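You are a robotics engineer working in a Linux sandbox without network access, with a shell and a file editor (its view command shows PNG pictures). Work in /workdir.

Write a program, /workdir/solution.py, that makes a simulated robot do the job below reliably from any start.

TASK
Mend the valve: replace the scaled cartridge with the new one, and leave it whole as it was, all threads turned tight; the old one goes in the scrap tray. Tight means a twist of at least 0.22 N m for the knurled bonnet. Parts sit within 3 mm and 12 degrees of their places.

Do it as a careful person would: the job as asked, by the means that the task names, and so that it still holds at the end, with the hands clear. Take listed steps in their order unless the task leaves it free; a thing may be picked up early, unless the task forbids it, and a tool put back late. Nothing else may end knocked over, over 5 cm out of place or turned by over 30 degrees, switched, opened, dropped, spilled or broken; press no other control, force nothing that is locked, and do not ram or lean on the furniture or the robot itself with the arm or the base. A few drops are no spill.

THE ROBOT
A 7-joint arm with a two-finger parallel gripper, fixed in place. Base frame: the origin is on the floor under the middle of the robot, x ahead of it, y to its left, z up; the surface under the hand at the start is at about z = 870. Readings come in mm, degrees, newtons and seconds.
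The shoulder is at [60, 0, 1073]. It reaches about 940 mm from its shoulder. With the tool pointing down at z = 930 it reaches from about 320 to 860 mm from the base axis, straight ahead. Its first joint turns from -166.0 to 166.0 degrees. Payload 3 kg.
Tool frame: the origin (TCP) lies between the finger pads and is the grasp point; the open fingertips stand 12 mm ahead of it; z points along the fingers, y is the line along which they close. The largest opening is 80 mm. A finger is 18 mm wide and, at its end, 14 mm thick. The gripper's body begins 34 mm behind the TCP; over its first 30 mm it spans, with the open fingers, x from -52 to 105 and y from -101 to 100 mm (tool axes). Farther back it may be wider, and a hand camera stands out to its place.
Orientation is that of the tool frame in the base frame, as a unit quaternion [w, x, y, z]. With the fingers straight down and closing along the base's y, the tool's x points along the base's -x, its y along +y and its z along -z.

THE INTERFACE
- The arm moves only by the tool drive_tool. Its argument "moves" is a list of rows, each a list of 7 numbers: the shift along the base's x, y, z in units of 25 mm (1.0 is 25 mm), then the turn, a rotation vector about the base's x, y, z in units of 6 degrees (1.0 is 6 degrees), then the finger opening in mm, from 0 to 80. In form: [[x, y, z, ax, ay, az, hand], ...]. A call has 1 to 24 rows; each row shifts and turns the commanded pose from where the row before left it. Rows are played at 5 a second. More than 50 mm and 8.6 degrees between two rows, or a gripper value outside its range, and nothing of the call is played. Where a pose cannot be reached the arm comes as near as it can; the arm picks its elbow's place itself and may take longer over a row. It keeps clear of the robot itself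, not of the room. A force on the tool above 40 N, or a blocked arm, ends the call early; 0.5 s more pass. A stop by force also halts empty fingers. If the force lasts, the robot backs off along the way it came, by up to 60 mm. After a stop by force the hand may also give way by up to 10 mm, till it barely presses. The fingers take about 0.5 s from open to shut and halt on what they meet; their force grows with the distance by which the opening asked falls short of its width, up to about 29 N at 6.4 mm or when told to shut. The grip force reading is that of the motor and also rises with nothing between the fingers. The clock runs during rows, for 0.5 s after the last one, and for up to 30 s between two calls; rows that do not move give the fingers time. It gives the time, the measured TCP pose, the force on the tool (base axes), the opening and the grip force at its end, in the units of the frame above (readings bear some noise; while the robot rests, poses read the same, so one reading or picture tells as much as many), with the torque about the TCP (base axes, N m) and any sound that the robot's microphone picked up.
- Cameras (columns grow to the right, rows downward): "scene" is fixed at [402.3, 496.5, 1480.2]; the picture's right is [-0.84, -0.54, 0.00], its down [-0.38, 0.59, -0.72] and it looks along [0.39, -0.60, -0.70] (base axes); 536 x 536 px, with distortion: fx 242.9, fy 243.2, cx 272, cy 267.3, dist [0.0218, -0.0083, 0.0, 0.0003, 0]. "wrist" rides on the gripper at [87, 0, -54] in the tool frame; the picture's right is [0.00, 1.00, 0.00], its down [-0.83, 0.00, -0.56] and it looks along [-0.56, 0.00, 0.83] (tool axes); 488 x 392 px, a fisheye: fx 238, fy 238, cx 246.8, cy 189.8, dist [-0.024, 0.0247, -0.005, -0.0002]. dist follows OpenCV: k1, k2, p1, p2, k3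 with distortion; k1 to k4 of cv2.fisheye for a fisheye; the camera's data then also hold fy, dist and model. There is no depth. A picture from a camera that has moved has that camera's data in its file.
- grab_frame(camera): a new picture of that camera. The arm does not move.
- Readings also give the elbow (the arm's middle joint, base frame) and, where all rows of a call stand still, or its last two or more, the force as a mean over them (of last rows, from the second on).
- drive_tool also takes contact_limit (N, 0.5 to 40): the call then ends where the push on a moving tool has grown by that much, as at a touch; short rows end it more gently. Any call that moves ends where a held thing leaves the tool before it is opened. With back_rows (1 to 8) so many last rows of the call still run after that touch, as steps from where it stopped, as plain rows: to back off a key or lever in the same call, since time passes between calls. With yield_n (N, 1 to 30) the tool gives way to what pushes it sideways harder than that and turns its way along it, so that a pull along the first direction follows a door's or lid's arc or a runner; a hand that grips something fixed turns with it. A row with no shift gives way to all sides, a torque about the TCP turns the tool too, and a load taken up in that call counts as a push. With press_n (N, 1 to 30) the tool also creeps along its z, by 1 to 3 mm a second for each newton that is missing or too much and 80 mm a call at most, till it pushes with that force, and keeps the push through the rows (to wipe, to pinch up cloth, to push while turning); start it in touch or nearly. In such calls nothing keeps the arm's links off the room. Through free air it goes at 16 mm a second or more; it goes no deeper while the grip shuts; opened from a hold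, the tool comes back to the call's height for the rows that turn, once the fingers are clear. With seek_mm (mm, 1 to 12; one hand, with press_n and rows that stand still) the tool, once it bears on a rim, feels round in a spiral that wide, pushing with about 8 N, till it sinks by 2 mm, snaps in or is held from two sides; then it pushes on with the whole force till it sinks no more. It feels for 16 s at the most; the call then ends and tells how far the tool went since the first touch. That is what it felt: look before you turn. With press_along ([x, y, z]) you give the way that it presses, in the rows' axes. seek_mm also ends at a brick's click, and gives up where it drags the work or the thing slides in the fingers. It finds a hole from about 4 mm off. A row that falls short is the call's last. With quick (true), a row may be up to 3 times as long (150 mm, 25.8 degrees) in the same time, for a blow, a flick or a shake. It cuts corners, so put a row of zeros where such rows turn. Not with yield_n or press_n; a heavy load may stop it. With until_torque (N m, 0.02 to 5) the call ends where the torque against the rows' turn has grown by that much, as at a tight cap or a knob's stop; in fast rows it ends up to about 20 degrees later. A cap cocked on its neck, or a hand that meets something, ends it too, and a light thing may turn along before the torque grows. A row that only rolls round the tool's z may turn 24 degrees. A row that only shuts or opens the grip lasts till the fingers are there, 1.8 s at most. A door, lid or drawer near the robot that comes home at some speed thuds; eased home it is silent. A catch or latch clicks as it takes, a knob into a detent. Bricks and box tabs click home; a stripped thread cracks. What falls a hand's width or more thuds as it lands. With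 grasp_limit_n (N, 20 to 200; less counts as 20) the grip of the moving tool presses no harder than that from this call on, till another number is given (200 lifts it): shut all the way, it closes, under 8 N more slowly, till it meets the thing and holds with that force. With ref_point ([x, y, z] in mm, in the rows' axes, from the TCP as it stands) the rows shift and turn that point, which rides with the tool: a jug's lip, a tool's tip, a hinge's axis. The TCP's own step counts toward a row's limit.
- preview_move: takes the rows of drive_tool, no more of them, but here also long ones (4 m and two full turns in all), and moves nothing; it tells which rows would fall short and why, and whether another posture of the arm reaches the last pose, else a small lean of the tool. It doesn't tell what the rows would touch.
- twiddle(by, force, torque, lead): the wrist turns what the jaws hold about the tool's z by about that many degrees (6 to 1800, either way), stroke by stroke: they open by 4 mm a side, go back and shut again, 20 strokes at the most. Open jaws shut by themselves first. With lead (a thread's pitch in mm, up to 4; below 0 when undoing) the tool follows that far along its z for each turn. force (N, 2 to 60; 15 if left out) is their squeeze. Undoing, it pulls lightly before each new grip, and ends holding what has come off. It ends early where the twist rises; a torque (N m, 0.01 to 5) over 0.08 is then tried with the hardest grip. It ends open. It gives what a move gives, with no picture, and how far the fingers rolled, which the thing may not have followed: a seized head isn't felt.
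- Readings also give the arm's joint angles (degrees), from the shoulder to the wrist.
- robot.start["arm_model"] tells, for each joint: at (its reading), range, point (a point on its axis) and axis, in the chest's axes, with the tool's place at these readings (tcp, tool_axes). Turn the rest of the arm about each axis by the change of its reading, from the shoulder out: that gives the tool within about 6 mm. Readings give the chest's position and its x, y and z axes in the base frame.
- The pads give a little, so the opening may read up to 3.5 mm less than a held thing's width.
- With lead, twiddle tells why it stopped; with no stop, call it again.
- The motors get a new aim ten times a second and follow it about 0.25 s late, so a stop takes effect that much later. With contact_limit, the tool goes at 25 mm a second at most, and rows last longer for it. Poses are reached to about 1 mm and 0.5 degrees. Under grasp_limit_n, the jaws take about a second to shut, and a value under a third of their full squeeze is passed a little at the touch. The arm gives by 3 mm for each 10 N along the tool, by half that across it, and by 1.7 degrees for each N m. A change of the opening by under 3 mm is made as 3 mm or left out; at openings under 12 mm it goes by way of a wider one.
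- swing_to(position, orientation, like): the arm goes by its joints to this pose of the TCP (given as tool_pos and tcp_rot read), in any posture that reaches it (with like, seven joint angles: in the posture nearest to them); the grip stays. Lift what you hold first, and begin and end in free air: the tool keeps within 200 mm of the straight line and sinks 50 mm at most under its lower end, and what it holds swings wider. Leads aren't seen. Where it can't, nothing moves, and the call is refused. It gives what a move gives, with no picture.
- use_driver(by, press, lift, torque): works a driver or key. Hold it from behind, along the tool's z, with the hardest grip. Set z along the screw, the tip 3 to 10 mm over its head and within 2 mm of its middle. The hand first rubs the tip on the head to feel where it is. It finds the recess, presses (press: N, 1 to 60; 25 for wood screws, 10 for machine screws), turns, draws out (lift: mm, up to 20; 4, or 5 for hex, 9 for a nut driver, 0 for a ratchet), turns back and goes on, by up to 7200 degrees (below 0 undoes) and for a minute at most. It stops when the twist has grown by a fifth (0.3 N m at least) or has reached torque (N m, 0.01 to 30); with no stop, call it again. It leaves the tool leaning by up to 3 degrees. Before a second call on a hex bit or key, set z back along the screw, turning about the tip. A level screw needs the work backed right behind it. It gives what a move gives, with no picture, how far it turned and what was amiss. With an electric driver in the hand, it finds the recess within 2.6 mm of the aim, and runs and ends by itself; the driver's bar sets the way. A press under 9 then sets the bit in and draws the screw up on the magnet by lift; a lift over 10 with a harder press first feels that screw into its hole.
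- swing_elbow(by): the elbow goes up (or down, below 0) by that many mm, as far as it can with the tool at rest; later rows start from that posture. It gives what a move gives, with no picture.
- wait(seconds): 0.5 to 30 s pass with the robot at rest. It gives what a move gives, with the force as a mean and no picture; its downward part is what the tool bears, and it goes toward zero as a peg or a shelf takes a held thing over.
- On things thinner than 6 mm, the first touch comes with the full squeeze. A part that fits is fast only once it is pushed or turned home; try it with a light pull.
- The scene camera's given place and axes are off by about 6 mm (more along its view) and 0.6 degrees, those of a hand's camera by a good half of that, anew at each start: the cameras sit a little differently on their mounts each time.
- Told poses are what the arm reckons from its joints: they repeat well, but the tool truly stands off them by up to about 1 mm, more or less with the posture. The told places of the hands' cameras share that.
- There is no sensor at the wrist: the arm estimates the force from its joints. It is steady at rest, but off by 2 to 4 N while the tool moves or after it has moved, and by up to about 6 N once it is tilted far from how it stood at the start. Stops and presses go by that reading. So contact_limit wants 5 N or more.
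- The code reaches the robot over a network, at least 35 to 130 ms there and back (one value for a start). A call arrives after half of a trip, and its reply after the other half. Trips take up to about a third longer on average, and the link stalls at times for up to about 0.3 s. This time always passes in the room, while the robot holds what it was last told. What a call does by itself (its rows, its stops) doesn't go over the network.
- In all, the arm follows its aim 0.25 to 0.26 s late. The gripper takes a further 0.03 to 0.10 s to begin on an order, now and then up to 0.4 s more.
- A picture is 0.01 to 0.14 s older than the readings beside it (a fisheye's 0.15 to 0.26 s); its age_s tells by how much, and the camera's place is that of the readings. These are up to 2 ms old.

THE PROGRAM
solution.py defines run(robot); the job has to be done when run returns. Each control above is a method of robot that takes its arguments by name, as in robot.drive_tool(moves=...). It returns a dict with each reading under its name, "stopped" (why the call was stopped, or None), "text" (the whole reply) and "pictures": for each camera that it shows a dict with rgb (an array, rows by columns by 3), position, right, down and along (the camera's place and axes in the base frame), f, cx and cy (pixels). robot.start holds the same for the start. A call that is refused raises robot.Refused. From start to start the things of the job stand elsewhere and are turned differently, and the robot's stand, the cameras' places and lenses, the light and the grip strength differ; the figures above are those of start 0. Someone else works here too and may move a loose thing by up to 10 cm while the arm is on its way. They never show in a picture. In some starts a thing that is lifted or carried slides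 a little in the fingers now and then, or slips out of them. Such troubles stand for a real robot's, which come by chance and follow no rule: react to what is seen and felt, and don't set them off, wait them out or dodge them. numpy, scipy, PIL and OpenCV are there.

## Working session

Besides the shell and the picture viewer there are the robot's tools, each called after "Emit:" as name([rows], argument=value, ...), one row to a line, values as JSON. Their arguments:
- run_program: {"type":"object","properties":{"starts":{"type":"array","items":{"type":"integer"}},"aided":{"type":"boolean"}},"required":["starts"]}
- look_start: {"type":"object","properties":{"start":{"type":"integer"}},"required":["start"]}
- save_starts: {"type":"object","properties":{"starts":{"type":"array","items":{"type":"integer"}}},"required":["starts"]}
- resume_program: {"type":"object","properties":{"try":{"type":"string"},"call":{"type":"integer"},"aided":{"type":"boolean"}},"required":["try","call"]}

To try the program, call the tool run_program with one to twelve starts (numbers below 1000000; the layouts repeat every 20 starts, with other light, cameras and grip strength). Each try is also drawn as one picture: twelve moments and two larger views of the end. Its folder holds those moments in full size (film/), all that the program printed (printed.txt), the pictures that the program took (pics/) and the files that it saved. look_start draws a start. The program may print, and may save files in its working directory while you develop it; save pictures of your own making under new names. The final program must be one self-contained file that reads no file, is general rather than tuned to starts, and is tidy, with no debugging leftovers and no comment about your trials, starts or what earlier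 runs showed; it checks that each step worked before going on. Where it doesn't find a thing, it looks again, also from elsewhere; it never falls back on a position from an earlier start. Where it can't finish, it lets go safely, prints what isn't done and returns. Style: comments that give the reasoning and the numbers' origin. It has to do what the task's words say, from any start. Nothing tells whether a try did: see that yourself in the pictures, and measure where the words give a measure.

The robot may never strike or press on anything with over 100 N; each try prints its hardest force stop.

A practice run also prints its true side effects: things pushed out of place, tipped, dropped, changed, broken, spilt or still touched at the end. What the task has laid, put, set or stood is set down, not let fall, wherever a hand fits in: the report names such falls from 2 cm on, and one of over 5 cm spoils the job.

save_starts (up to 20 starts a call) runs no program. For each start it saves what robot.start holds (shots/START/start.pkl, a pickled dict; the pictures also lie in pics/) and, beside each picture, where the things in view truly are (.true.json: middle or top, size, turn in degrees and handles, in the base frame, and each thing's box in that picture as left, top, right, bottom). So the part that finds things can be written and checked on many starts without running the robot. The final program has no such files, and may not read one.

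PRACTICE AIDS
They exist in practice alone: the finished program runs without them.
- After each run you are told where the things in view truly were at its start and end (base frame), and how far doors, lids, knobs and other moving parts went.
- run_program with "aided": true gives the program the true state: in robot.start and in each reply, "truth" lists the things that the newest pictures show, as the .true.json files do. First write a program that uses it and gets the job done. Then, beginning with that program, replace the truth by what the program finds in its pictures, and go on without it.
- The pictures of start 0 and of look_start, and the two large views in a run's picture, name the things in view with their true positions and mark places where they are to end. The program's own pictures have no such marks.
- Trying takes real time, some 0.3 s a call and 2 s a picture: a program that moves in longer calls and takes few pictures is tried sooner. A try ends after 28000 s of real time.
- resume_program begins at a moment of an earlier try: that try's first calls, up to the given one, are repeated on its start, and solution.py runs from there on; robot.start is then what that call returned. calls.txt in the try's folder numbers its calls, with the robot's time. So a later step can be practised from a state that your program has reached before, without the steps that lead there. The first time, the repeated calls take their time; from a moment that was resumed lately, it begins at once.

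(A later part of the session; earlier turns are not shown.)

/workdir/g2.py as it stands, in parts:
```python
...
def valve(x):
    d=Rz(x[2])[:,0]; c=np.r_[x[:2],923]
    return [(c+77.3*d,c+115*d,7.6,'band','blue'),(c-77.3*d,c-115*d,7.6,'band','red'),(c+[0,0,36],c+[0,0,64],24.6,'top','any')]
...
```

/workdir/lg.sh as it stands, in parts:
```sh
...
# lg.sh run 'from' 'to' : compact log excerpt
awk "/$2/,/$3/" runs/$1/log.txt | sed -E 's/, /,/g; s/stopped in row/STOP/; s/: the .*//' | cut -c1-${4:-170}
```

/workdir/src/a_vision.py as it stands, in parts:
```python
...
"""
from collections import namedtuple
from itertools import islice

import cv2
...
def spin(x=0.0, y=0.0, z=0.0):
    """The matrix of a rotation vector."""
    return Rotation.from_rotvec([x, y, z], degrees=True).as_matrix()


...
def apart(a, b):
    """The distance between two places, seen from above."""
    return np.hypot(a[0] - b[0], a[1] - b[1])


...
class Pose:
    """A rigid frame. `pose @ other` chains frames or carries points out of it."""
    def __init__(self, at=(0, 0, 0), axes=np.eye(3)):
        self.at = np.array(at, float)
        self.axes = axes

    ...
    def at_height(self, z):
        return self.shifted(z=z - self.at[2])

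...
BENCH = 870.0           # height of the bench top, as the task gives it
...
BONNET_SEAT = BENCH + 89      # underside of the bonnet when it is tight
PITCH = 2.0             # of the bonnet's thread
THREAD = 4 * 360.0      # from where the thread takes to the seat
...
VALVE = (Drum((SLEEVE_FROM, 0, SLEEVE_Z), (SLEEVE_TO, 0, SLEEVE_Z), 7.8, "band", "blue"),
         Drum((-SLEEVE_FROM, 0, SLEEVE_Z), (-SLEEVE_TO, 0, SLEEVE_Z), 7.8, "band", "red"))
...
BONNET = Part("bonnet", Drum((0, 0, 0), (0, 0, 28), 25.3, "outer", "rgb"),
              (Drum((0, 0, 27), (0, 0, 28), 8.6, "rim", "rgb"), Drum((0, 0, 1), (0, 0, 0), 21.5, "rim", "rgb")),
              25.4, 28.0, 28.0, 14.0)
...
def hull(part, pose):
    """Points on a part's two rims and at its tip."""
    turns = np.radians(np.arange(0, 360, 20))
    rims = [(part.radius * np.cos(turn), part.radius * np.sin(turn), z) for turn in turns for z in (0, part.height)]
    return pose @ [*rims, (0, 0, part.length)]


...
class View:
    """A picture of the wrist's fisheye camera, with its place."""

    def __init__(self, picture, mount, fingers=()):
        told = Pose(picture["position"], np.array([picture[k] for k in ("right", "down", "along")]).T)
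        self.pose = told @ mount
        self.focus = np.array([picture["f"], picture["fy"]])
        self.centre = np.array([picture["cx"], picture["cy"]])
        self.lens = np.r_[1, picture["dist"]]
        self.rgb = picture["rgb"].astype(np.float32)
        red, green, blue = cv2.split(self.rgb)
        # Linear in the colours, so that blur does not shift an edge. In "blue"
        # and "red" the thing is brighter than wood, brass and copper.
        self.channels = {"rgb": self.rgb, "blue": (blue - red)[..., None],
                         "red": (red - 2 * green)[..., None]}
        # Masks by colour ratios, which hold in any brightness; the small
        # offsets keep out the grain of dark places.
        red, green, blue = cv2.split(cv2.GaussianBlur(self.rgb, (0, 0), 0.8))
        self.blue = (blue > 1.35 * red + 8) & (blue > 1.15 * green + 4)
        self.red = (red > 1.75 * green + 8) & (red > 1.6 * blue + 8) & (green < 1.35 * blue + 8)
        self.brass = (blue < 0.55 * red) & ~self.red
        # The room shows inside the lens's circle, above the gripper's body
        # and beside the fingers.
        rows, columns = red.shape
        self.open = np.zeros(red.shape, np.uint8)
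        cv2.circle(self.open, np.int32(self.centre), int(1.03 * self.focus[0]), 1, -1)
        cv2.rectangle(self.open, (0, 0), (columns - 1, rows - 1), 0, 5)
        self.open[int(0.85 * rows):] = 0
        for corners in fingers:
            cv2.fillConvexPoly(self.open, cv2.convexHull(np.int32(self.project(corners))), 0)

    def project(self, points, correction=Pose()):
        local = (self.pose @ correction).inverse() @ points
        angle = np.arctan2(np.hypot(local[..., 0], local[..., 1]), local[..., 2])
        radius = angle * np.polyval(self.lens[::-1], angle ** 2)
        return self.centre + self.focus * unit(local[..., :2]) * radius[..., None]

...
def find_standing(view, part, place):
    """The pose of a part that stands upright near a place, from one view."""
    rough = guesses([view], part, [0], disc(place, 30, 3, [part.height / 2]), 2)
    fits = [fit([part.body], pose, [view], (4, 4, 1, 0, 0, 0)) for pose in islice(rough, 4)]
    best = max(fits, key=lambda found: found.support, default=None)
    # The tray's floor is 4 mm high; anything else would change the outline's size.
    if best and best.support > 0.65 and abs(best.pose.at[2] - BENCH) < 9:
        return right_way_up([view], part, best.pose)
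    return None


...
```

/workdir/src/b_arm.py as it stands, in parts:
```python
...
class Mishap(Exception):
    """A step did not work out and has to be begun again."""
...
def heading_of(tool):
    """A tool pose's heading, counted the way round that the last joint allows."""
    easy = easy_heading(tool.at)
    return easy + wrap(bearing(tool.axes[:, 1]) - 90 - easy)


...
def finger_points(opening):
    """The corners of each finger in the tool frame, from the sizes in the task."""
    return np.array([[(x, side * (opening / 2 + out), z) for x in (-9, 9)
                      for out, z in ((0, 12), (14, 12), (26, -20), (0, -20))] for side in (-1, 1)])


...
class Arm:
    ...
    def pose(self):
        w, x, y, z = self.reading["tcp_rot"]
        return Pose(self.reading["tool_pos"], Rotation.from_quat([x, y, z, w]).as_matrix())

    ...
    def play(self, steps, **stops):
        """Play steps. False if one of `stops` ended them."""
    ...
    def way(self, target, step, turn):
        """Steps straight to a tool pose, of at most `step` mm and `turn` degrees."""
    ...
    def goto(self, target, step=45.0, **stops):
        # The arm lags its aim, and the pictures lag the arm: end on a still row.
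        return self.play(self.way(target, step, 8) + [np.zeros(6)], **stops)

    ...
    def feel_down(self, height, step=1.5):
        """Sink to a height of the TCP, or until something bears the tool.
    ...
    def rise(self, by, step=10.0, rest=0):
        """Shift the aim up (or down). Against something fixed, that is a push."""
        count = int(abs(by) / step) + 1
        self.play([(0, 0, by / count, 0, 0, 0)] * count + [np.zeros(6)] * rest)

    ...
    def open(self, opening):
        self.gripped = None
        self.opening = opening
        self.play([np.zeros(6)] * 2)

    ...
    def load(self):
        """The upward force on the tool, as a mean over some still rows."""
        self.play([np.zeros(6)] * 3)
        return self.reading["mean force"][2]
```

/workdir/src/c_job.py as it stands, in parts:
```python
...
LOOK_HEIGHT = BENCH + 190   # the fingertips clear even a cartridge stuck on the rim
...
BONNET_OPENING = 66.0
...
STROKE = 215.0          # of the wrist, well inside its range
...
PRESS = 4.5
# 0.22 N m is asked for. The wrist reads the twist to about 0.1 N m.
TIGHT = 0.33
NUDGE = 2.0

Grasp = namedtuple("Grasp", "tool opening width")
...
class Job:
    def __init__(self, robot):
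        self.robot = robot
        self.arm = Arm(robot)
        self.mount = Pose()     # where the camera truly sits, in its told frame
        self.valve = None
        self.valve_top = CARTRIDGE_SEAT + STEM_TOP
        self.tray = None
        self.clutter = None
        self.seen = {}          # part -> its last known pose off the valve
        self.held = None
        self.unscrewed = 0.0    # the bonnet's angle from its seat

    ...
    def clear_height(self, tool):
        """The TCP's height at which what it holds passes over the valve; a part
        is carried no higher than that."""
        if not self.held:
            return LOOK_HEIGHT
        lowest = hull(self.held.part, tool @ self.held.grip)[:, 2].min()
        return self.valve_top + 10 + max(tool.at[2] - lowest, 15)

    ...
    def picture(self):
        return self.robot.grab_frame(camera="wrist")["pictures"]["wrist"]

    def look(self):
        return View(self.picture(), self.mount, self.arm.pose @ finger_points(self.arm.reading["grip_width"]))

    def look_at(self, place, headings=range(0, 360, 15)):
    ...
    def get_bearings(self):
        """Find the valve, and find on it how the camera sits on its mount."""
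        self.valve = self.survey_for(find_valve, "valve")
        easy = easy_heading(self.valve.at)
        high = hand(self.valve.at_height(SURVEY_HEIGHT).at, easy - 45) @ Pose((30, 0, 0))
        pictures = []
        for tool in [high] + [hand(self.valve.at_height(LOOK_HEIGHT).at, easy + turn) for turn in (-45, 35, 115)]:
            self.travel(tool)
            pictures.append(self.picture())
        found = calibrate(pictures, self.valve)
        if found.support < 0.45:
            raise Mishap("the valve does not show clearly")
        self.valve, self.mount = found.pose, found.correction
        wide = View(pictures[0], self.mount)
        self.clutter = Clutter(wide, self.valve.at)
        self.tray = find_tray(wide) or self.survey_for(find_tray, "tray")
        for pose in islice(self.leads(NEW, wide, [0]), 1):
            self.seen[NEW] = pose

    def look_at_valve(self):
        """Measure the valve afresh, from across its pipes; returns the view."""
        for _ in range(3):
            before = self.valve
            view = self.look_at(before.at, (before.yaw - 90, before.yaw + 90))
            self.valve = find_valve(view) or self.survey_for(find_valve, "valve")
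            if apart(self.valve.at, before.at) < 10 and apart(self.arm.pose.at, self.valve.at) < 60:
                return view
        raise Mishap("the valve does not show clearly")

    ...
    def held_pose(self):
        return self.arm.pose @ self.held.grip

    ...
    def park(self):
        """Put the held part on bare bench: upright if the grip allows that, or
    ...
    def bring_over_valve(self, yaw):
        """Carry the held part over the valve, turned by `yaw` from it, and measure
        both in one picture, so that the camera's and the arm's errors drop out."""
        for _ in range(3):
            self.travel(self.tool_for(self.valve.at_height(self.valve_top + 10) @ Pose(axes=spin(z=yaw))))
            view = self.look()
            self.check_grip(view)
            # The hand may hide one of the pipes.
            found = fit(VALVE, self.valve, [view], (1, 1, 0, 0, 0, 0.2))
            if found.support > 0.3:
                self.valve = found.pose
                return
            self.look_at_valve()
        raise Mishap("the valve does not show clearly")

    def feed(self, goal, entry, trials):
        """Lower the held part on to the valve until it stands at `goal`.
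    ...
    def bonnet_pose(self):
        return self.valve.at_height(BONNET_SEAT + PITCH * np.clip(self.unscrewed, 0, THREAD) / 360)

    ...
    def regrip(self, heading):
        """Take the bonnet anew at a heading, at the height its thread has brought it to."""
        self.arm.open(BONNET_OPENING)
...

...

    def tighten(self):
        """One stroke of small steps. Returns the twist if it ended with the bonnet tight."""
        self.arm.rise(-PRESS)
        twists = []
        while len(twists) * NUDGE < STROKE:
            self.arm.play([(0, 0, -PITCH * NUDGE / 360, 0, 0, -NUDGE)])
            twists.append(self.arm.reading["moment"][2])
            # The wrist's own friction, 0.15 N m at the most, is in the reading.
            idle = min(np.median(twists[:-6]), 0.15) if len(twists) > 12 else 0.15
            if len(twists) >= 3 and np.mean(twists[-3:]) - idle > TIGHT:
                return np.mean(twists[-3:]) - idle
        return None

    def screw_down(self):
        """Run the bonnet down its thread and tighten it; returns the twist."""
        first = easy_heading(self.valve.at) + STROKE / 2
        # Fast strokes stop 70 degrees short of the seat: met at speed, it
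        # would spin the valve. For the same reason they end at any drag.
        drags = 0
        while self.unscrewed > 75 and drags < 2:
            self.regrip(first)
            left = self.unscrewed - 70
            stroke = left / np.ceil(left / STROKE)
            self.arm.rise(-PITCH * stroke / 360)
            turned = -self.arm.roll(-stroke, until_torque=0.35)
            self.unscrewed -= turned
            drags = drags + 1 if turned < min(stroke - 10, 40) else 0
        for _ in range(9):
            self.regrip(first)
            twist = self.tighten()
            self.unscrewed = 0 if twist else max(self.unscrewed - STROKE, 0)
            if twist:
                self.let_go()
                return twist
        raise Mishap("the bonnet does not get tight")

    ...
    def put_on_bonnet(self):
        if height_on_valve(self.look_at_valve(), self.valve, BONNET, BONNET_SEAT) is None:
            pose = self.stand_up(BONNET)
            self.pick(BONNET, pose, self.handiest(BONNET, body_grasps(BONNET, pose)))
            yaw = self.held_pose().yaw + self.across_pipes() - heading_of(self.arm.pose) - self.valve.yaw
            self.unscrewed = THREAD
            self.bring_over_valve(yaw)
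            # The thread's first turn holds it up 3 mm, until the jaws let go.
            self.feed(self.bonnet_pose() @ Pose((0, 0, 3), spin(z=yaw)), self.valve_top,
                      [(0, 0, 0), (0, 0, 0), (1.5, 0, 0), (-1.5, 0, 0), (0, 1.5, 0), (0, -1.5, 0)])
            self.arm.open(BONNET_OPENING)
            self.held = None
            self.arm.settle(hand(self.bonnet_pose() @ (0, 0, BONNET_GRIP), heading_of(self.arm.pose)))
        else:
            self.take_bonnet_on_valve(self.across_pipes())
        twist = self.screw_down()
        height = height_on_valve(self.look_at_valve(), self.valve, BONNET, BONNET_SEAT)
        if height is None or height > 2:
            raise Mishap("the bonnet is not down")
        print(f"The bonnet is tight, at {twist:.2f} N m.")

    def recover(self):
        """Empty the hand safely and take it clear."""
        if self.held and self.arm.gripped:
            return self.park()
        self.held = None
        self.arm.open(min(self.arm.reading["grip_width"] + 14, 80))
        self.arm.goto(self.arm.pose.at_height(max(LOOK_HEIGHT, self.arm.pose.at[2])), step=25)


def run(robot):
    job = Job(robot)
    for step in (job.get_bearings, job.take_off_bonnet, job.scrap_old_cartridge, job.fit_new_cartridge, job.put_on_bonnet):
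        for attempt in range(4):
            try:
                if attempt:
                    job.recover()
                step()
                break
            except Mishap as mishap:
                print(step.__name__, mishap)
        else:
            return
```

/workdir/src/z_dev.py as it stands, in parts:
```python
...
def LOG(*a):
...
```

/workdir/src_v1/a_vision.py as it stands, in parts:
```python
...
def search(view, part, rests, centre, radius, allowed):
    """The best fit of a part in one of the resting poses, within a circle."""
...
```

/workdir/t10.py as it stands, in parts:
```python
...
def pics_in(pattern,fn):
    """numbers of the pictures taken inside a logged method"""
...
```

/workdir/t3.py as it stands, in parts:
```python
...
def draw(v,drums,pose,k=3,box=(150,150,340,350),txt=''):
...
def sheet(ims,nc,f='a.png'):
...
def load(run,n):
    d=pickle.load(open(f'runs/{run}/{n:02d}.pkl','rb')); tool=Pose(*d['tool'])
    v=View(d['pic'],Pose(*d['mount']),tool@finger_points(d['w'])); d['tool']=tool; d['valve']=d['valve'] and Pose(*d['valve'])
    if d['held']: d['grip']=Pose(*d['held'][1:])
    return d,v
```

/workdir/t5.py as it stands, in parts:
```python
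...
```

```bash
cd /workdir && cat > t13.py <<'EOF'
from t10 import *
ims=[]
for r,n in pics_in('020_*','bring_over_valve'):
    d,v=load(r,n)
    if d['held'][0]!='new cartridge' or d['who']=='look_at': continue
    ims.append(draw(v,VALVE,d['valve'],k=1,box=(60,60,430,340),txt=f'{r[9:]}/{n} h{heading_of(d["tool"]):.0f}'))
sheet(ims[:8],4)
EOF
python3 t13.py; for s in 11 17; do echo == $s; grep -E "^#|^>> (unscrew|screw_down|park|feed|tighten)|look_at_valve \." runs/020_start$s/log.txt | sed -E 's/^(#[0-9]+) t[0-9.]+ [0-9]+r [a-z,]* ?(\[[^]]*\]) (h[-0-9.]+).* w ([0-9.]+) .*(V\[[0-9,]*\][-0-9]*).*/\5 \1 \2 \3 w\4/; s/^#[0-9]+ PIC.*//' | awk 'NF{ if ($1!=p) print; p=$1}' | cut -c1-100; done
```

```text
== 11
V[505,225,920]-90 #1 [520.7, 120.2, 1220.0] h0.1 w80.0
<< look_at_valve . valve <[505.1, 226.5, 870.0] yaw -179.8 lean 0.0>
>> unscrew
V[505,225,920]-90 #13 [505.6, 266.1, 1060.2] h90.1 w66.0
V[505,226,920]-90 #27 [505.0, 226.4, 978.0] h-38.4 w50.5
>> park
V[505,226,920]-90 #69 [505.2, 226.2, 1032.9] h149.3 w51.1
<< look_at_valve . valve <[505.4, 227.6, 870.0] yaw -179.9 lean 0.0>
V[505,226,920]-90 #78 [504.5, 267.4, 1060.4] h90.2 w62.9
<< look_at_valve . valve <[505.5, 227.5, 870.0] yaw -179.9 lean 0.0>
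V[505,226,920]-90 #81 [504.5, 267.3, 1060.4] h90.2 w30.1
<< look_at_valve . valve <[505.6, 227.6, 870.0] yaw -179.8 lean 0.0>
V[505,226,920]-90 #103 [416.7, 374.6, 1060.2] h90.0 w30.4
<< look_at_valve . valve <[505.4, 227.6, 870.0] yaw 180.0 lean 0.0>
V[505,226,920]-90 #116 [417.4, 370.6, 1060.0] h90.0 w44.3
>> feed <[505.1, 226.8, 942.0] yaw -180.0 lean 0.0> 976.00 .
V[505,226,920]-90 #143 [504.5, 226.0, 1033.9] h0.1 w8.4
<< look_at_valve . valve <[505.4, 227.8, 870.0] yaw -180.0 lean 0.0>
V[505,226,920]-90 #152 [505.5, 268.0, 1059.8] h90.1 w30.4
<< look_at_valve . valve <[505.6, 227.5, 870.0] yaw -179.9 lean 0.0>
V[505,226,920]-90 #154 [592.7, 145.1, 1060.3] h90.2 w30.4
>> feed <[505.8, 227.7, 970.0] yaw -0.1 lean 0.0> 1003.00 .
V[505,226,920]-90 #168 [505.5, 227.7, 1025.3] h90.1 w51.1
V[505,227,920]-90 #173 [505.4, 228.3, 988.7] h90.1 w66.0
>> screw_down
V[505,227,920]-90 #176 [505.9, 228.1, 985.7] h90.1 w66.0
V[505,228,920]-90 #179 [505.8, 227.9, 986.5] h176.3 w50.5
V[505,227,920]-90 #185 [505.9, 227.4, 985.2] h177.3 w50.2
V[506,228,920]-90 #187 [504.4, 228.1, 984.0] h-18.9 w50.2
>> tighten
V[506,228,920]-90 #222 [506.1, 228.0, 978.6] h176.8 w50.5
<< look_at_valve . valve <[505.2, 228.5, 870.0] yaw -179.8 lean 0.0>
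== 17
V[555,225,920]-90 #1 [283.5, 332.6, 1189.9] h0.0 w80.0
<< look_at_valve . valve <[556.8, 225.4, 870.0] yaw -179.6 lean 0.0>
>> unscrew
V[555,225,920]-90 #14 [555.9, 265.2, 1059.7] h90.2 w66.0
V[556,226,920]-90 #28 [556.9, 225.1, 978.0] h-40.5 w50.1
>> park
V[556,226,920]-90 #70 [556.6, 225.8, 1033.0] h147.8 w50.9
<< look_at_valve . valve <[558.2, 226.0, 870.0] yaw -179.6 lean 0.0>
V[556,226,920]-90 #79 [559.0, 265.9, 1059.6] h90.3 w62.8
<< look_at_valve . valve <[557.8, 226.4, 870.0] yaw -179.6 lean 0.0>
V[556,226,920]-90 #82 [559.0, 266.0, 1059.7] h90.3 w29.8
<< look_at_valve . valve <[558.2, 226.3, 870.0] yaw -179.5 lean 0.0>
V[556,226,920]-90 #104 [455.7, 352.8, 1060.5] h90.5 w30.4
>> feed <[557.4, 226.2, 942.0] yaw -179.5 lean 0.0> 976.00 .
V[556,226,920]-90 #126 [558.3, 226.5, 1034.7] h0.6 w8.4
<< look_at_valve . valve <[558.3, 226.1, 870.0] yaw -179.7 lean 0.0>
V[556,226,920]-90 #135 [558.0, 265.5, 1060.1] h90.3 w30.4
<< look_at_valve . valve <[558.3, 226.2, 870.0] yaw -179.6 lean 0.0>
V[556,226,920]-90 #137 [644.6, 145.0, 1059.8] h90.3 w30.4
<< look_at_valve . valve <[558.1, 226.1, 870.0] yaw -179.6 lean 0.0>
V[556,226,920]-90 #148 [646.1, 145.1, 1059.8] h90.2 w80.0
>> feed <[558.3, 226.4, 970.0] yaw 90.1 lean 0.0> 1003.00 .
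V[556,226,920]-90 #173 [558.0, 226.2, 1025.9] h90.2 w50.9
V[557,226,920]-90 #176 [557.5, 226.0, 985.6] h90.2 w50.9
>> screw_down
V[557,226,920]-90 #181 [557.8, 225.6, 985.6] h90.6 w65.8
V[557,227,920]-90 #202 [557.9, 226.1, 982.5] h174.6 w50.5
V[557,226,920]-90 #216 [557.6, 226.2, 980.0] h-21.0 w51.0
>> tighten
V[557,226,920]-90 #227 [558.1, 226.0, 978.5] h174.7 w50.2
V[557,227,920]-90 #257 [558.1, 225.9, 977.8] h114.9 w50.2
V[558,227,920]-91 #268 [558.7, 226.6, 977.5] h93.9 w50.2
V[557,227,920]-90 #269 [558.5, 226.6, 977.4] h93.9 w62.2
<< look_at_valve . valve <[558.7, 227.4, 870.0] yaw 179.9 lean 0.0>
```

View /workdir/a.png

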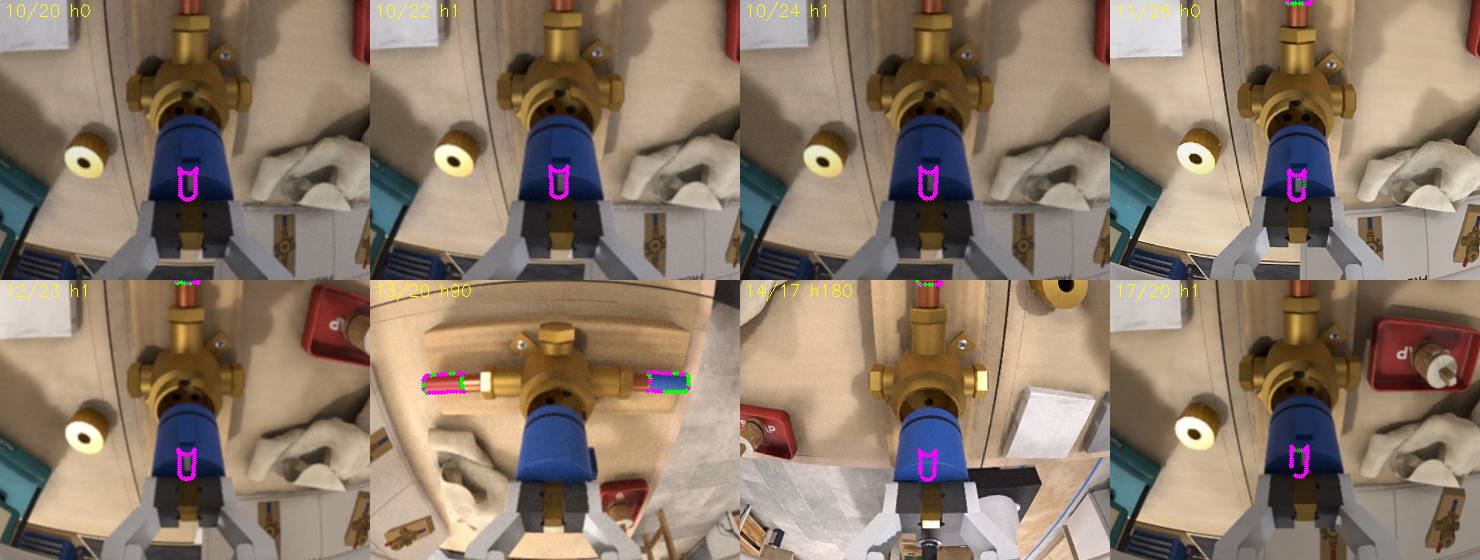

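```bash
cd /workdir && python3 - <<'EOF'
import glob,re,pickle,numpy as np
for r in sorted(glob.glob('runs/020_*')+glob.glob('runs/015_*')):
    L=open(r+'/log.txt').read()
    c=re.search(r'calibrate Fit\(<\[([^\]]*)\]',L); l=re.findall(r'look_at_valve \. valve <\[([^\]]*)\]',L)
    t=pickle.load(open(r+'/02.pkl','rb'))['truth']['shower valve']['centre']
    f=lambda s:np.round(np.array(eval(s))[:2]-t[:2],1).tolist()
    print(r[5:],'cal',f(c[1]),'look',f(l[0]),'after unscrew',f(l[1]) if len(l)>1 else '')
EOF
```

```text
015_start10 cal [-9.9, -1.0] look [-0.9, 1.1] after unscrew [-1.1, 1.3]
015_start11 cal [-0.6, 1.6] look [0.3, 1.2] after unscrew [0.9, 2.1]
015_start12 cal [0.7, 3.1] look [-1.7, 1.6] after unscrew [-2.8, 1.7]
015_start13 cal [1.2, -0.5] look [-0.2, 1.6] after unscrew [0.1, 1.3]
015_start14 cal [-0.4, 0.3] look [0.3, -0.1] after unscrew [0.2, -0.1]
015_start15 cal [0.0, -0.7] look [0.1, 0.4] after unscrew [0.4, 0.6]
015_start16 cal [5.5, 0.0] look [0.4, 0.9] after unscrew [0.6, 1.3]
015_start17 cal [-4.9, -1.0] look [2.1, 0.0] after unscrew [2.3, 0.9]
020_start10 cal [-0.9, 1.1] look [-0.3, 1.5] after unscrew [-0.5, 2.2]
020_start11 cal [0.1, 0.9] look [0.1, 1.5] after unscrew [0.4, 2.6]
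020_start12 cal [-0.8, 1.7] look [-0.2, 2.2] after unscrew [0.4, 2.9]
020_start13 cal [0.0, 1.1] look [0.3, 1.9] after unscrew [0.0, 2.9]
020_start14 cal [-0.3, -0.3] look [-0.1, 0.1] after unscrew [-0.3, -0.2]
020_start17 cal [1.3, 0.4] look [1.8, 0.4] after unscrew [3.2, 1.0]
```

```bash
cd /workdir && for s in 10 11 12 13 14 17; do echo "== $s"; grep -B3 -A3 "^<< tighten 0" runs/020_start$s/log.txt | grep "^#" | sed -E 's/ K\[.*//' | cut -c1-120; done; echo; echo "open/grip without motion:"; awk '/^>> screw_down/,/^>> tighten/' runs/020_start13/log.txt | grep "^#" | sed -E 's/ K\[.*//' | cut -c1-120 | head -22
```

```text
== 10
#251 t342.7 1r  [604.9, 227.7, 977.5] h95.8 l0.5 F [2.5, 0.9, 6.7] Mz 0.26 w 50.2
#252 t343.6 1r  [605.1, 228.0, 977.5] h94.1 l0.5 F [-3.4, -0.8, 10.2] Mz 0.56 w 50.2
#253 t344.4 1r  [604.9, 228.0, 977.4] h92.3 l0.5 F [3.9, -1.6, 9.5] Mz 0.83 w 50.2
#254 t346.3 2r  [604.6, 227.7, 977.3] h92.3 l0.5 F [1.3, -1.2, 1.2] Mz 0.1 w 62.3
#255 t347.9 5r  [604.2, 227.7, 1056.5] h91.3 l0.5 F [0.5, 0.0, 1.8] Mz -0.03 w 62.3
== 11
#260 t336.0 1r  [505.6, 227.9, 977.9] h101.4 l0.3 F [-5.0, -0.7, 12.5] Mz 0.22 w 50.5
#261 t336.8 1r  [505.6, 227.9, 977.8] h99.7 l0.3 F [-0.1, 1.2, 6.8] Mz 0.3 w 50.5
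#262 t337.5 1r  [505.6, 227.9, 977.7] h97.7 l0.2 F [-1.8, -0.6, 9.6] Mz 0.42 w 50.5
#263 t339.5 2r  [505.4, 227.7, 977.8] h97.7 l0.1 F [-0.7, 0.5, 1.5] Mz -0.09 w 62.6
#264 t341.1 5r  [505.6, 227.9, 1056.5] h96.6 l0.1 F [0.2, 0.7, 0.5] Mz -0.02 w 62.6
== 12
#259 t324.5 1r  [605.4, 128.0, 977.3] h81.0 l0.2 F [-4.4, -1.4, 8.4] Mz 0.43 w 50.4
#260 t325.4 1r  [605.4, 128.1, 977.2] h79.3 l0.4 F [-3.2, -0.9, 8.6] Mz 0.55 w 50.4
#261 t326.1 1r  [605.4, 128.3, 977.1] h77.2 l0.2 F [-1.1, -0.2, 6.4] Mz 0.46 w 50.2
#262 t328.5 2r  [605.2, 128.3, 977.1] h77.0 l0.2 F [0.0, 0.0, 0.1] Mz 0.14 w 62.2
#263 t330.1 5r  [604.9, 128.6, 1056.5] h76.5 l0.3 F [0.4, 1.2, -0.3] Mz 0.02 w 62.2
== 13
#246 t303.5 1r  [605.8, 129.1, 977.1] h83.1 l0.5 F [-1.7, 1.0, 9.6] Mz 0.27 w 50.2
#247 t304.2 1r  [605.7, 128.9, 977.0] h81.2 l0.5 F [2.8, 1.8, 3.3] Mz 0.38 w 49.9
#248 t305.0 1r  [605.7, 128.8, 976.9] h79.6 l0.5 F [0.1, 1.2, 6.6] Mz 0.47 w 49.9
#249 t306.1 2r  [605.6, 127.9, 974.0] h78.6 l0.5 F [-0.3, 1.0, 0.7] Mz -0.19 w 62.9
#250 t307.7 5r  [605.3, 128.0, 1059.9] h78.6 l0.5 F [1.1, 1.0, -1.6] Mz -0.15 w 62.9
== 14
#236 t305.8 1r  [554.6, 175.1, 977.2] h94.6 l0.3 F [-0.3, -0.7, 9.6] Mz 0.14 w 50.9
#237 t306.6 1r  [554.6, 175.1, 977.1] h92.9 l0.4 F [1.9, -1.2, 6.8] Mz 0.26 w 50.9
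#238 t307.4 1r  [554.5, 175.2, 977.1] h91.1 l0.3 F [-2.2, -1.7, 10.5] Mz 0.48 w 50.9
#239 t309.0 2r  [554.4, 175.3, 977.1] h91.0 l0.3 F [1.0, 0.0, 0.4] Mz -0.03 w 62.9
#240 t310.6 5r  [554.2, 175.4, 1057.0] h90.2 l0.3 F [0.3, 1.0, -0.4] Mz -0.15 w 62.9
== 17
#266 t341.4 1r  [558.2, 226.0, 977.5] h97.5 l0.3 F [-0.8, 0.2, 10.9] Mz 0.18 w 50.2
#267 t342.2 1r  [558.4, 226.4, 977.5] h95.8 l0.2 F [1.7, -0.5, 6.6] Mz 0.36 w 50.2
#268 t343.0 1r  [558.7, 226.6, 977.5] h93.9 l0.2 F [2.1, -0.3, 9.6] Mz 0.55 w 50.2
#269 t344.8 2r  [558.5, 226.6, 977.4] h93.9 l0.1 F [-1.0, 0.9, 0.8] Mz -0.08 w 62.2
#270 t346.4 5r  [557.9, 226.3, 1057.0] h92.8 l0.2 F [0.7, -1.3, -0.8] Mz -0.24 w 62.2

open/grip without motion:
#159 t202.0 2r  [605.7, 127.8, 985.6] h90.0 l0.3 F [1.0, -0.3, 0.7] Mz 0.0 w 65.8
#160 t203.4 4r  [605.8, 127.9, 985.8] h164.5 l0.3 F [0.5, 1.2, 0.9] Mz 0.13 w 65.8
#161 t204.1 1r  [605.8, 127.9, 985.8] h164.3 l0.3 F [0.4, 1.3, 1.0] Mz 0.12 w 65.8
#162 t205.8 2r  [605.9, 127.7, 985.9] h164.1 l0.2 F [0.4, 1.6, 0.6] Mz 0.09 w 50.8
#163 t206.5 1r  [605.9, 127.7, 985.9] h164.1 l0.2 F [0.1, 1.7, 2.6] Mz 0.09 w 50.8
#164 t208.9 9r until [604.1, 128.4, 984.7] h-31.4 l0.2 F [-2.6, 2.5, 1.5] Mz -0.05 w 50.8
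#165 t210.0 2r  [605.5, 127.7, 984.7] h-31.4 l0.2 F [0.2, 1.0, -0.1] Mz -0.15 w 65.8
#166 t212.3 9r  [605.7, 127.7, 985.2] h165.1 l0.5 F [-0.3, 0.6, -0.1] Mz -0.08 w 65.8
#167 t213.1 1r  [605.7, 127.7, 985.2] h164.5 l0.5 F [-0.5, 0.6, -0.1] Mz -0.08 w 65.8
#168 t214.7 2r  [605.8, 127.8, 984.8] h164.5 l0.6 F [-0.5, 0.8, 0.4] Mz 0.0 w 49.9
#169 t215.5 1r  [605.8, 127.8, 984.8] h164.5 l0.6 F [-1.0, 0.6, 2.8] Mz 0.0 w 49.9
#170 t217.8 9r until [604.2, 128.3, 983.6] h-31.4 l0.5 F [-3.0, 1.6, 1.9] Mz 0.0 w 49.9
#171 t219.4 2r  [604.1, 128.3, 983.6] h-31.4 l0.5 F [0.7, 0.3, 0.6] Mz -0.03 w 66.0
#172 t221.7 9r  [605.5, 127.8, 983.1] h164.7 l0.2 F [0.3, 0.6, 0.2] Mz 0.08 w 66.0
#173 t222.5 1r  [605.8, 127.7, 984.3] h164.5 l0.2 F [0.2, 0.9, -0.3] Mz 0.07 w 66.0
#174 t224.1 2r  [605.8, 127.9, 984.3] h164.5 l0.2 F [-0.3, 1.3, 0.1] Mz 0.08 w 50.8
#175 t224.8 1r  [605.8, 127.9, 984.3] h164.5 l0.2 F [-0.8, 1.1, 2.6] Mz 0.09 w 50.8
#176 t227.2 9r until [604.3, 128.4, 983.1] h-31.3 l0.2 F [-3.4, 2.8, 1.1] Mz 0.12 w 50.8
#177 t228.8 2r  [604.3, 128.4, 983.1] h-31.5 l0.2 F [0.7, 1.3, -0.3] Mz 0.04 w 65.8
#178 t231.1 9r  [605.4, 128.1, 983.3] h165.1 l0.4 F [-0.2, 0.2, -0.1] Mz -0.07 w 65.8
#179 t231.8 1r  [605.6, 128.1, 982.4] h164.6 l0.4 F [-0.3, 0.1, 1.0] Mz -0.12 w 65.8
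#180 t233.5 2r  [605.5, 128.0, 982.4] h164.6 l0.3 F [-0.1, 0.5, 1.1] Mz -0.12 w 51.0
```

```bash
cd /workdir && python3 - <<'EOF'
s=open('src/a_vision.py').read()
s=s.replace("best.support > 0.65 and abs","best.support > 0.52 and abs")
s=s.replace("        self.brass = (blue < 0.55 * red) & ~self.red\n","        self.brass = (blue < 0.55 * red) & ~self.red | (green > 235)    # it may glare\n")
s=s.replace("from collections import namedtuple\n","from collections import namedtuple\nfrom contextlib import suppress\n")
s=s.replace("def __init__(self, picture, mount, fingers=()):","def __init__(self, picture, mount):")
s=s.replace('''        # The room shows inside the lens's circle, above the gripper's body
        # and beside the fingers.
''','''        # The room shows inside the lens's circle and above the gripper's body.
''')
s=s.replace('''        for corners in fingers:
            cv2.fillConvexPoly(self.open, cv2.convexHull(np.int32(self.project(corners))), 0)
''','''
    def hide(self, corners):
        """Leave out what lies behind a convex body close to the camera."""
        cv2.fillConvexPoly(self.open, cv2.convexHull(np.int32(self.project(corners))), 0)
''')
open('src/a_vision.py','w').write(s)

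s=open('src/c_job.py').read()
s=s.replace('''        return View(self.picture(), self.mount, self.arm.pose @ finger_points(self.arm.reading["grip_width"]))
''','''        view = View(self.picture(), self.mount)
        for finger in finger_points(self.arm.reading["grip_width"]):
            view.hide(self.arm.pose @ finger)
        return view
''')
s=s.replace('''            # The hand may hide one of the pipes.
''','''            view.hide(hull(self.held.part, self.held_pose()))
''').replace("            if found.support > 0.3:\n                self.valve = found.pose","            if found.support > 0.35:\n                self.valve = found.pose")
s=s.replace('''        self.valve = None
''','''        self.valve = None       # as last seen
        self.axis = None        # the valve's pose for turning the bonnet
''',1)
s=s.replace("        self.valve, self.mount = found.pose, found.correction\n","        self.valve = self.axis = found.pose\n        self.mount = found.correction\n")
s=s.replace('''            if apart(self.valve.at, before.at) < 10 and apart(self.arm.pose.at, self.valve.at) < 60:
''','''            # The jaws drag the loose valve to where it is believed to be, so
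            # following each look's error would make it creep.
            if apart(self.valve.at, self.axis.at) > 4:
                self.axis = self.valve
            if apart(self.valve.at, before.at) < 10 and apart(self.arm.pose.at, self.valve.at) < 60:
''')
s=s.replace("        return self.valve.at_height(BONNET_SEAT + PITCH","        return self.axis.at_height(BONNET_SEAT + PITCH")
s=s.replace("self.feed(self.bonnet_pose() @ Pose((0, 0, 3), spin(z=yaw)), self.valve_top,","self.feed(self.valve.at_height(self.bonnet_pose().at[2] + 3) @ Pose(axes=spin(z=yaw)), self.valve_top,")

old=s[s.index('    def tighten(self):'):s.index('    def screw_down(self):')]
new='''    def tighten(self):
        """One stroke of small steps, until the twist rises; ends open.
        Returns the twist that the jaws were last putting on the bonnet."""
        self.arm.rise(-PRESS)
        twists = []
        while len(twists) * NUDGE < STROKE:
            self.arm.play([(0, 0, -PITCH * NUDGE / 360, 0, 0, -NUDGE)])
            self.unscrewed = max(self.unscrewed - NUDGE, 0)
            twists.append(self.arm.reading["moment"][2])
            # The wrist's own friction, 0.15 N m at the most, is in the reading.
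            idle = min(np.median(twists[:-6]), 0.15) if len(twists) > 12 else 0.15
            if len(twists) >= 3 and np.mean(twists[-3:]) - idle > TIGHT:
                break
        # The reading's error changes with each move but holds at rest, so
        # its fall as the jaws open is the true twist.
        self.arm.open(BONNET_OPENING)
        return twists[-1] - self.arm.reading["moment"][2]

'''
s=s.replace(old,new)
old=s[s.index('        for _ in range(9):\n            self.regrip(first)'):s.index('        raise Mishap("the bonnet does not get tight")')]
new='''        for _ in range(9):
            self.regrip(first)
            twist = self.tighten()
            if twist > TIGHT:
                self.arm.goto(self.arm.pose.at_height(LOOK_HEIGHT), step=25)
                return twist
'''
s=s.replace(old,new)
s=s.replace("# 0.22 N m is asked for. The wrist reads the twist to about 0.1 N m.","# 0.22 N m is asked for; half as much again covers the reading's error.")
s=s.replace("NUDGE = 2.0\n","NUDGE = 2.0             # once seated, the twist grows by 0.1 N m over this angle\nATTEMPTS = 5            # at each step of the job\n")

old=s[s.index('    def recover(self):'):]
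new='''    def recover(self):
        """Put down what the hand holds, and take the hand clear."""
        for left in reversed(range(4)):
            with suppress(Mishap, self.robot.Refused):
                if self.held and self.arm.gripped:
                    if left:
                        return self.park()
                    self.arm.feel_down(BENCH + 20, step=3)      # whatever lies below must do
                self.held = None
                self.arm.open(min(self.arm.reading["grip_width"] + 14, 80))
                return self.arm.goto(self.arm.pose.at_height(max(LOOK_HEIGHT, self.arm.pose.at[2])), step=25)

    def attempt(self, step):
        """Do a step, beginning it again after each mishap. False if it never works."""
        for _ in range(ATTEMPTS):
            try:
                step()
                return True
            except (Mishap, self.robot.Refused) as mishap:
                print(f"Trouble: {mishap}.")
                self.recover()
        return False


def run(robot):
    job = Job(robot)
    steps = [(job.get_bearings, "find the valve and the tray"),
             (job.take_off_bonnet, "take the bonnet off"),
             (job.scrap_old_cartridge, "put the old cartridge in the tray"),
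             (job.fit_new_cartridge, "fit the new cartridge"),
             (job.put_on_bonnet, "screw the bonnet on tight")]
    for index, (step, _) in enumerate(steps):
        if not job.attempt(step):
            print("Not done: " + "; ".join(what for _, what in steps[index:]) + ".")
            return
'''
s=s.replace(old,new)
open('src/c_job.py','w').write(s)

s=open('t3.py').read()
s=s.replace("v=View(d['pic'],Pose(*d['mount']),tool@finger_points(d['w']));","v=View(d['pic'],Pose(*d['mount'])); [v.hide(tool@f) for f in finger_points(d['w'])];")
open('t3.py','w').write(s)

s=open('src/z_dev.py').read()
s=s.replace("def run(robot):\n    global _log\n","""DROPS = ()
_travel = Job.travel
def _dropping_travel(self, tool):
    key = self.held and (self.held.part.name[0] + ('2' if self.held.part is BONNET and self.unscrewed == THREAD else ''))
    if key in _todo and apart(tool.at, self.arm.pose.at) > 50:
        _todo.remove(key); height = max(self.clear_height(self.arm.pose), self.clear_height(tool))
        self.arm.goto(self.arm.pose.at_height(height), 25)
        rows = self.arm.rows(self.arm.way(tool.at_height(height), 25, 8)); k = int(_rng.uniform(0, 1) * len(rows))
        rows = rows[:k + 3]
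        for r in rows[k:]: r[6] = self.arm.gripped + 10
        rows += [[0, 0, 0, 0, 0, 0, self.arm.gripped + 10]] * 2
        LOG('DROP', key, k); print('DROP', key)
        for i in range(0, len(rows), 24): self.arm.reading = self.robot.drive_tool(moves=rows[i:i + 24])
        self.arm.play([np.zeros(6)] * 4)
    return _travel(self, tool)
Job.travel = _dropping_travel
def run(robot):
    global _log, _rng, _todo
    _rng = np.random.default_rng(int(abs(robot.start['tool_pos'][0]) * 10) + int(robot.start['pictures']['wrist']['rgb'][100].sum()))
    _todo = list(DROPS)
""")
open('src/z_dev.py','w').write(s)
EOF
cat > mk.sh <<'EOF'
#!/bin/sh
# mk.sh [final | drop keys...]
cd /workdir
if [ "$1" = final ]; then cat src/a_vision.py src/b_arm.py src/c_job.py > solution.py; else cat src/a_vision.py src/b_arm.py src/c_job.py src/z_dev.py > solution.py; echo "DROPS = '$*'.split()" >> solution.py; fi
python3 -c "import solution"
EOF
./mk.sh o n b2
```

```text
(no output)
```

Emit:
run_program(starts=[0,1,2,3], aided=true)

```text
start 0: the program ran to its end; ended at 246 s after 154 calls; force stops 0; side effects: wj scaled was dropped, not set down; picture: runs/021_start0/film.png
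truly, at the start (base frame, mm): new cartridge middle [543.0, 295.0, 900.0], turned -101.0 degrees; knurled bonnet middle [655.0, 175.0, 973.0], turned -90.0 degrees; scaled cartridge middle [654.0, 175.0, 972.0], turned -90.0 degrees; tray top [659.0, 311.0, 874.0], turned -108.0 degrees; stone sample middle [570.0, 19.0, 878.0], turned -96.0 degrees; shower valve middle [655.0, 175.0, 920.0], turned -90.0 degrees; stone sample middle [571.0, -112.0, 878.0], turned -90.0 degrees; flood light head middle [808.0, -145.0, 1023.0], turned to 0.0 degrees (shut 0.0, open 60.0)
truly, at the end (base frame, mm): new cartridge middle [543.0, 295.0, 900.0], turned -101.0 degrees; knurled bonnet middle [738.0, 35.0, 884.0], turned -6.0 degrees; scaled cartridge middle [670.0, 278.0, 895.0], turned 19.0 degrees; tray top [661.0, 310.0, 874.0], turned -108.0 degrees; canvas drop cloth middle [767.0, 395.0, 891.0], its own corners [[745.0, 403.0, 872.0], [823.0, 271.0, 871.0], [761.0, 344.0, 928.0], [662.0, 531.0, 872.0]], 17% lying open; scrap tray middle [661.0, 310.0, 881.0], turned -108.0 degrees; shower valve leaflet middle [973.0, 401.0, 1003.0], turned -92.0 degrees; shower valve middle [654.0, 175.0, 920.0], turned -90.0 degrees; island cabinet drawer middle [681.0, 400.0, 740.0], slid to 0.0 (shut 0.0, open 400.0); stone sample middle [570.0, 19.0, 878.0], turned -96.0 degrees
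truly, parts that move: flood light head turns from 0 (shut) to 60 (open) degrees: 0 at the start, 0 to 0 on the way, 0 at the end; island cabinet drawer slides from 0 (shut) to 400 (open) mm: 0 at the start, 0 to 0 on the way, 0 at the end; drawer cabinet drawer slides from 0 (shut) to 400 (open) mm: 0 at the start, 0 to 0 on the way, 0 at the end
DROP o
Trouble: the part slipped out of the fingers.
Trouble: there is no room for the hand to take the old cartridge.
Trouble: there is no room for the hand to take the old cartridge.
Trouble: there is no room for the hand to take the old cartridge.
Trouble: there is no room for the hand to take the old cartridge.
Not done: put the old cartridge in the tray; fit the new cartridge; screw the bonnet on tight.

start 1: the program ran to its end; ended at 202 s after 143 calls; force stops 0; side effects: wj scaled was dropped, not set down; picture: runs/021_start1/film.png
truly, at the start (base frame, mm): new cartridge middle [628.0, 366.0, 900.0], turned -61.0 degrees; knurled bonnet middle [605.0, 175.0, 973.0], turned -90.0 degrees; scaled cartridge middle [604.0, 175.0, 972.0], turned -90.0 degrees; tray top [504.0, 424.0, 874.0], turned -82.0 degrees; stone sample middle [520.0, 20.0, 878.0], turned -96.0 degrees; stone sample middle [521.0, -112.0, 878.0], turned -90.0 degrees; shower valve middle [605.0, 175.0, 920.0], turned -90.0 degrees; flood light head middle [758.0, -144.0, 1023.0], turned to 0.0 degrees (shut 0.0, open 60.0)
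truly, at the end (base frame, mm): new cartridge middle [640.0, 365.0, 900.0], turned -43.0 degrees; knurled bonnet middle [694.0, 55.0, 884.0], turned -34.0 degrees; scaled cartridge middle [605.0, 400.0, 886.0], turned 105.0 degrees; tray top [504.0, 424.0, 874.0], turned -82.0 degrees; canvas drop cloth middle [717.0, 395.0, 891.0], its own corners [[694.0, 403.0, 872.0], [772.0, 271.0, 871.0], [711.0, 345.0, 928.0], [612.0, 531.0, 872.0]], 17% lying open; shower valve leaflet middle [924.0, 418.0, 1003.0], turned -88.0 degrees; shower valve middle [605.0, 175.0, 920.0], turned -90.0 degrees; scrap tray middle [504.0, 424.0, 881.0], turned -82.0 degrees; island cabinet drawer middle [631.0, 400.0, 740.0], slid to 0.0 (shut 0.0, open 400.0); stone sample middle [520.0, 20.0, 878.0], turned -96.0 degrees
truly, parts that move: flood light head turns from 0 (shut) to 60 (open) degrees: 0 at the start, 0 to 0 on the way, 0 at the end; island cabinet drawer slides from 0 (shut) to 400 (open) mm: 0 at the start, 0 to 0 on the way, 0 at the end; drawer cabinet drawer slides from 0 (shut) to 400 (open) mm: 0 at the start, 0 to 0 on the way, 0 at the end
DROP o
Trouble: the part slipped out of the fingers.
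Trouble: there is no room for the hand to take the old cartridge.
Trouble: there is no room for the hand to take the old cartridge.
Trouble: there is no room for the hand to take the old cartridge.
Trouble: there is no room for the hand to take the old cartridge.
Not done: put the old cartridge in the tray; fit the new cartridge; screw the bonnet on tight.

start 2: the program ran to its end; ended at 217 s after 137 calls; force stops 0; side effects: wj scaled was dropped, not set down; picture: runs/021_start2/film.png
truly, at the start (base frame, mm): new cartridge middle [530.0, 326.0, 900.0], turned 5.0 degrees; knurled bonnet middle [605.0, 225.0, 973.0], turned -90.0 degrees; scaled cartridge middle [604.0, 225.0, 972.0], turned -90.0 degrees; tray top [508.0, 466.0, 874.0], turned -84.0 degrees
truly, at the end (base frame, mm): new cartridge middle [530.0, 326.0, 900.0], turned 5.0 degrees; knurled bonnet middle [693.0, 106.0, 884.0], turned -41.0 degrees; scaled cartridge middle [601.0, 315.0, 900.0], turned -115.0 degrees; tray top [508.0, 466.0, 874.0], turned -84.0 degrees; shower valve middle [605.0, 226.0, 920.0], turned -90.0 degrees; canvas drop cloth middle [717.0, 445.0, 891.0], its own corners [[695.0, 453.0, 872.0], [773.0, 321.0, 871.0], [711.0, 394.0, 928.0], [612.0, 581.0, 872.0]], 17% lying open; scrap tray middle [508.0, 466.0, 881.0], turned -84.0 degrees; shower valve leaflet middle [938.0, 405.0, 1003.0], turned -93.0 degrees; stone sample middle [520.0, 69.0, 878.0], turned -96.0 degrees; island cabinet drawer middle [631.0, 450.0, 740.0], slid to 0.0 (shut 0.0, open 400.0); flood light head middle [758.0, -95.0, 1023.0], turned to 0.0 degrees (shut 0.0, open 60.0)
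truly, parts that move: flood light head turns from 0 (shut) to 60 (open) degrees: 0 at the start, 0 to 0 on the way, 0 at the end; island cabinet drawer slides from 0 (shut) to 400 (open) mm: 0 at the start, 0 to 0 on the way, 0 at the end; drawer cabinet drawer slides from 0 (shut) to 400 (open) mm: 0 at the start, 0 to 0 on the way, 0 at the end
DROP o
Trouble: the part slipped out of the fingers.
Trouble: there is no room for the hand to take the old cartridge.
Trouble: there is no room for the hand to take the old cartridge.
Trouble: there is no room for the hand to take the old cartridge.
Trouble: there is no room for the hand to take the old cartridge.
Not done: put the old cartridge in the tray; fit the new cartridge; screw the bonnet on tight.

start 3: the program ran to its end; ended at 201 s after 137 calls; force stops 0; side effects: wj scaled was dropped, not set down; picture: runs/021_start3/film.png
truly, at the start (base frame, mm): new cartridge middle [475.0, 367.0, 900.0], turned 118.0 degrees; knurled bonnet middle [605.0, 225.0, 973.0], turned -90.0 degrees; scaled cartridge middle [604.0, 225.0, 972.0], turned -90.0 degrees; tray top [502.0, 505.0, 874.0], turned -84.0 degrees; stone sample middle [520.0, 69.0, 878.0], turned -96.0 degrees; shower valve middle [605.0, 225.0, 920.0], turned -90.0 degrees; stone sample middle [521.0, -62.0, 878.0], turned -90.0 degrees
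truly, at the end (base frame, mm): new cartridge middle [475.0, 367.0, 900.0], turned 118.0 degrees; knurled bonnet middle [694.0, 104.0, 884.0], turned -26.0 degrees; scaled cartridge middle [592.0, 424.0, 887.0], turned 144.0 degrees; tray top [502.0, 505.0, 874.0], turned -84.0 degrees; canvas drop cloth middle [717.0, 445.0, 891.0], its own corners [[695.0, 453.0, 872.0], [773.0, 321.0, 871.0], [711.0, 394.0, 928.0], [612.0, 581.0, 872.0]], 17% lying open; shower valve leaflet middle [927.0, 409.0, 1003.0], turned -88.0 degrees; shower valve middle [606.0, 224.0, 920.0], turned -90.0 degrees; scrap tray middle [502.0, 505.0, 881.0], turned -84.0 degrees; island cabinet drawer middle [631.0, 450.0, 740.0], slid to 0.0 (shut 0.0, open 400.0); stone sample middle [520.0, 69.0, 878.0], turned -96.0 degrees; flood light head middle [758.0, -95.0, 1023.0], turned to 0.0 degrees (shut 0.0, open 60.0)
truly, parts that move: flood light head turns from 0 (shut) to 60 (open) degrees: 0 at the start, 0 to 0 on the way, 0 at the end; island cabinet drawer slides from 0 (shut) to 400 (open) mm: 0 at the start, 0 to 0 on the way, 0 at the end; drawer cabinet drawer slides from 0 (shut) to 400 (open) mm: 0 at the start, 0 to 0 on the way, 0 at the end; flood light switch turns from 0 (shut) to 50 (open) degrees: -0 at the start, -0 to -0 on the way, -0 at the end
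DROP o
Trouble: the part slipped out of the fingers.
Trouble: there is no room for the hand to take the old cartridge.
Trouble: there is no room for the hand to take the old cartridge.
Trouble: there is no room for the hand to take the old cartridge.
Trouble: there is no room for the hand to take the old cartridge.
Not done: put the old cartridge in the tray; fit the new cartridge; screw the bonnet on tight.
```

```bash
cd /workdir && for s in 0 1 2 3; do echo == $s; awk '/^DROP/,/^!! handiest/' runs/021_start$s/log.txt | grep -E "^>> examine|^<< examine|fit find_fallen|PIC" | sed -E 's/ K\[[^ ]* / /; s/ N\[.*//; s/ +fit find_fallen Fit//' | awk '/PIC/{printf "%s ", $3; last=$4; next} {print; if (/<< examine/) print "   truth", last}' | cut -c1-130 | head -24; done
```

```text
== 0
10 11 >> examine old cartridge [1029.0, 344.0, 890.0]
12 13 14 15 (<[995.5, 302.7, 893.0] yaw -85.9 lean 93.6> sup 0.43)
(<[1000.7, 304.8, 888.5] yaw -86.7 lean 95.8> sup 0.43)
(<[978.9, 334.4, 872.2] yaw -146.1 lean 13.6> sup 0.49)
(<[1032.2, 342.4, 903.3] yaw -115.8 lean 117.4> sup 0.47)
(<[1036.9, 328.7, 913.9] yaw -99.2 lean 97.8> sup 0.49)
(<[1079.8, 362.3, 877.1] yaw -148.9 lean 68.5> sup 0.48)
<< examine <[978.9, 334.4, 872.2] yaw -146.1 lean 13.6> 
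   truth S[670,278,895]19/82
== 1
10 11 >> examine old cartridge [982.0, 358.0, 890.0]
12 13 14 15 (<[956.4, 352.1, 875.3] yaw -149.9 lean 25.6> sup 0.39)
(<[938.7, 313.5, 897.7] yaw -88.8 lean 95.6> sup 0.40)
(<[941.4, 328.1, 931.9] yaw 7.3 lean 80.8> sup 0.46)
(<[967.4, 345.7, 914.9] yaw -123.4 lean 48.8> sup 0.44)
(<[941.0, 350.3, 947.1] yaw -0.4 lean 17.6> sup 0.45)
(<[1001.7, 358.6, 898.5] yaw -81.4 lean 99.1> sup 0.40)
<< examine <[982.6, 323.3, 938.6] yaw -172.7 lean 99.2> 
   truth S[605,400,886]105/90
== 2
10 11 >> examine old cartridge [640.0, 253.0, 890.0]
12 << examine <[644.5, 230.5, 870.1] yaw 0.0 lean 0.0> 
   truth S[601,315,900]-115/0
== 3
10 11 >> examine old cartridge [987.0, 349.0, 890.0]
12 << examine <[976.7, 348.3, 869.6] yaw 0.0 lean 0.0> 
   truth S[592,424,887]144/90
```

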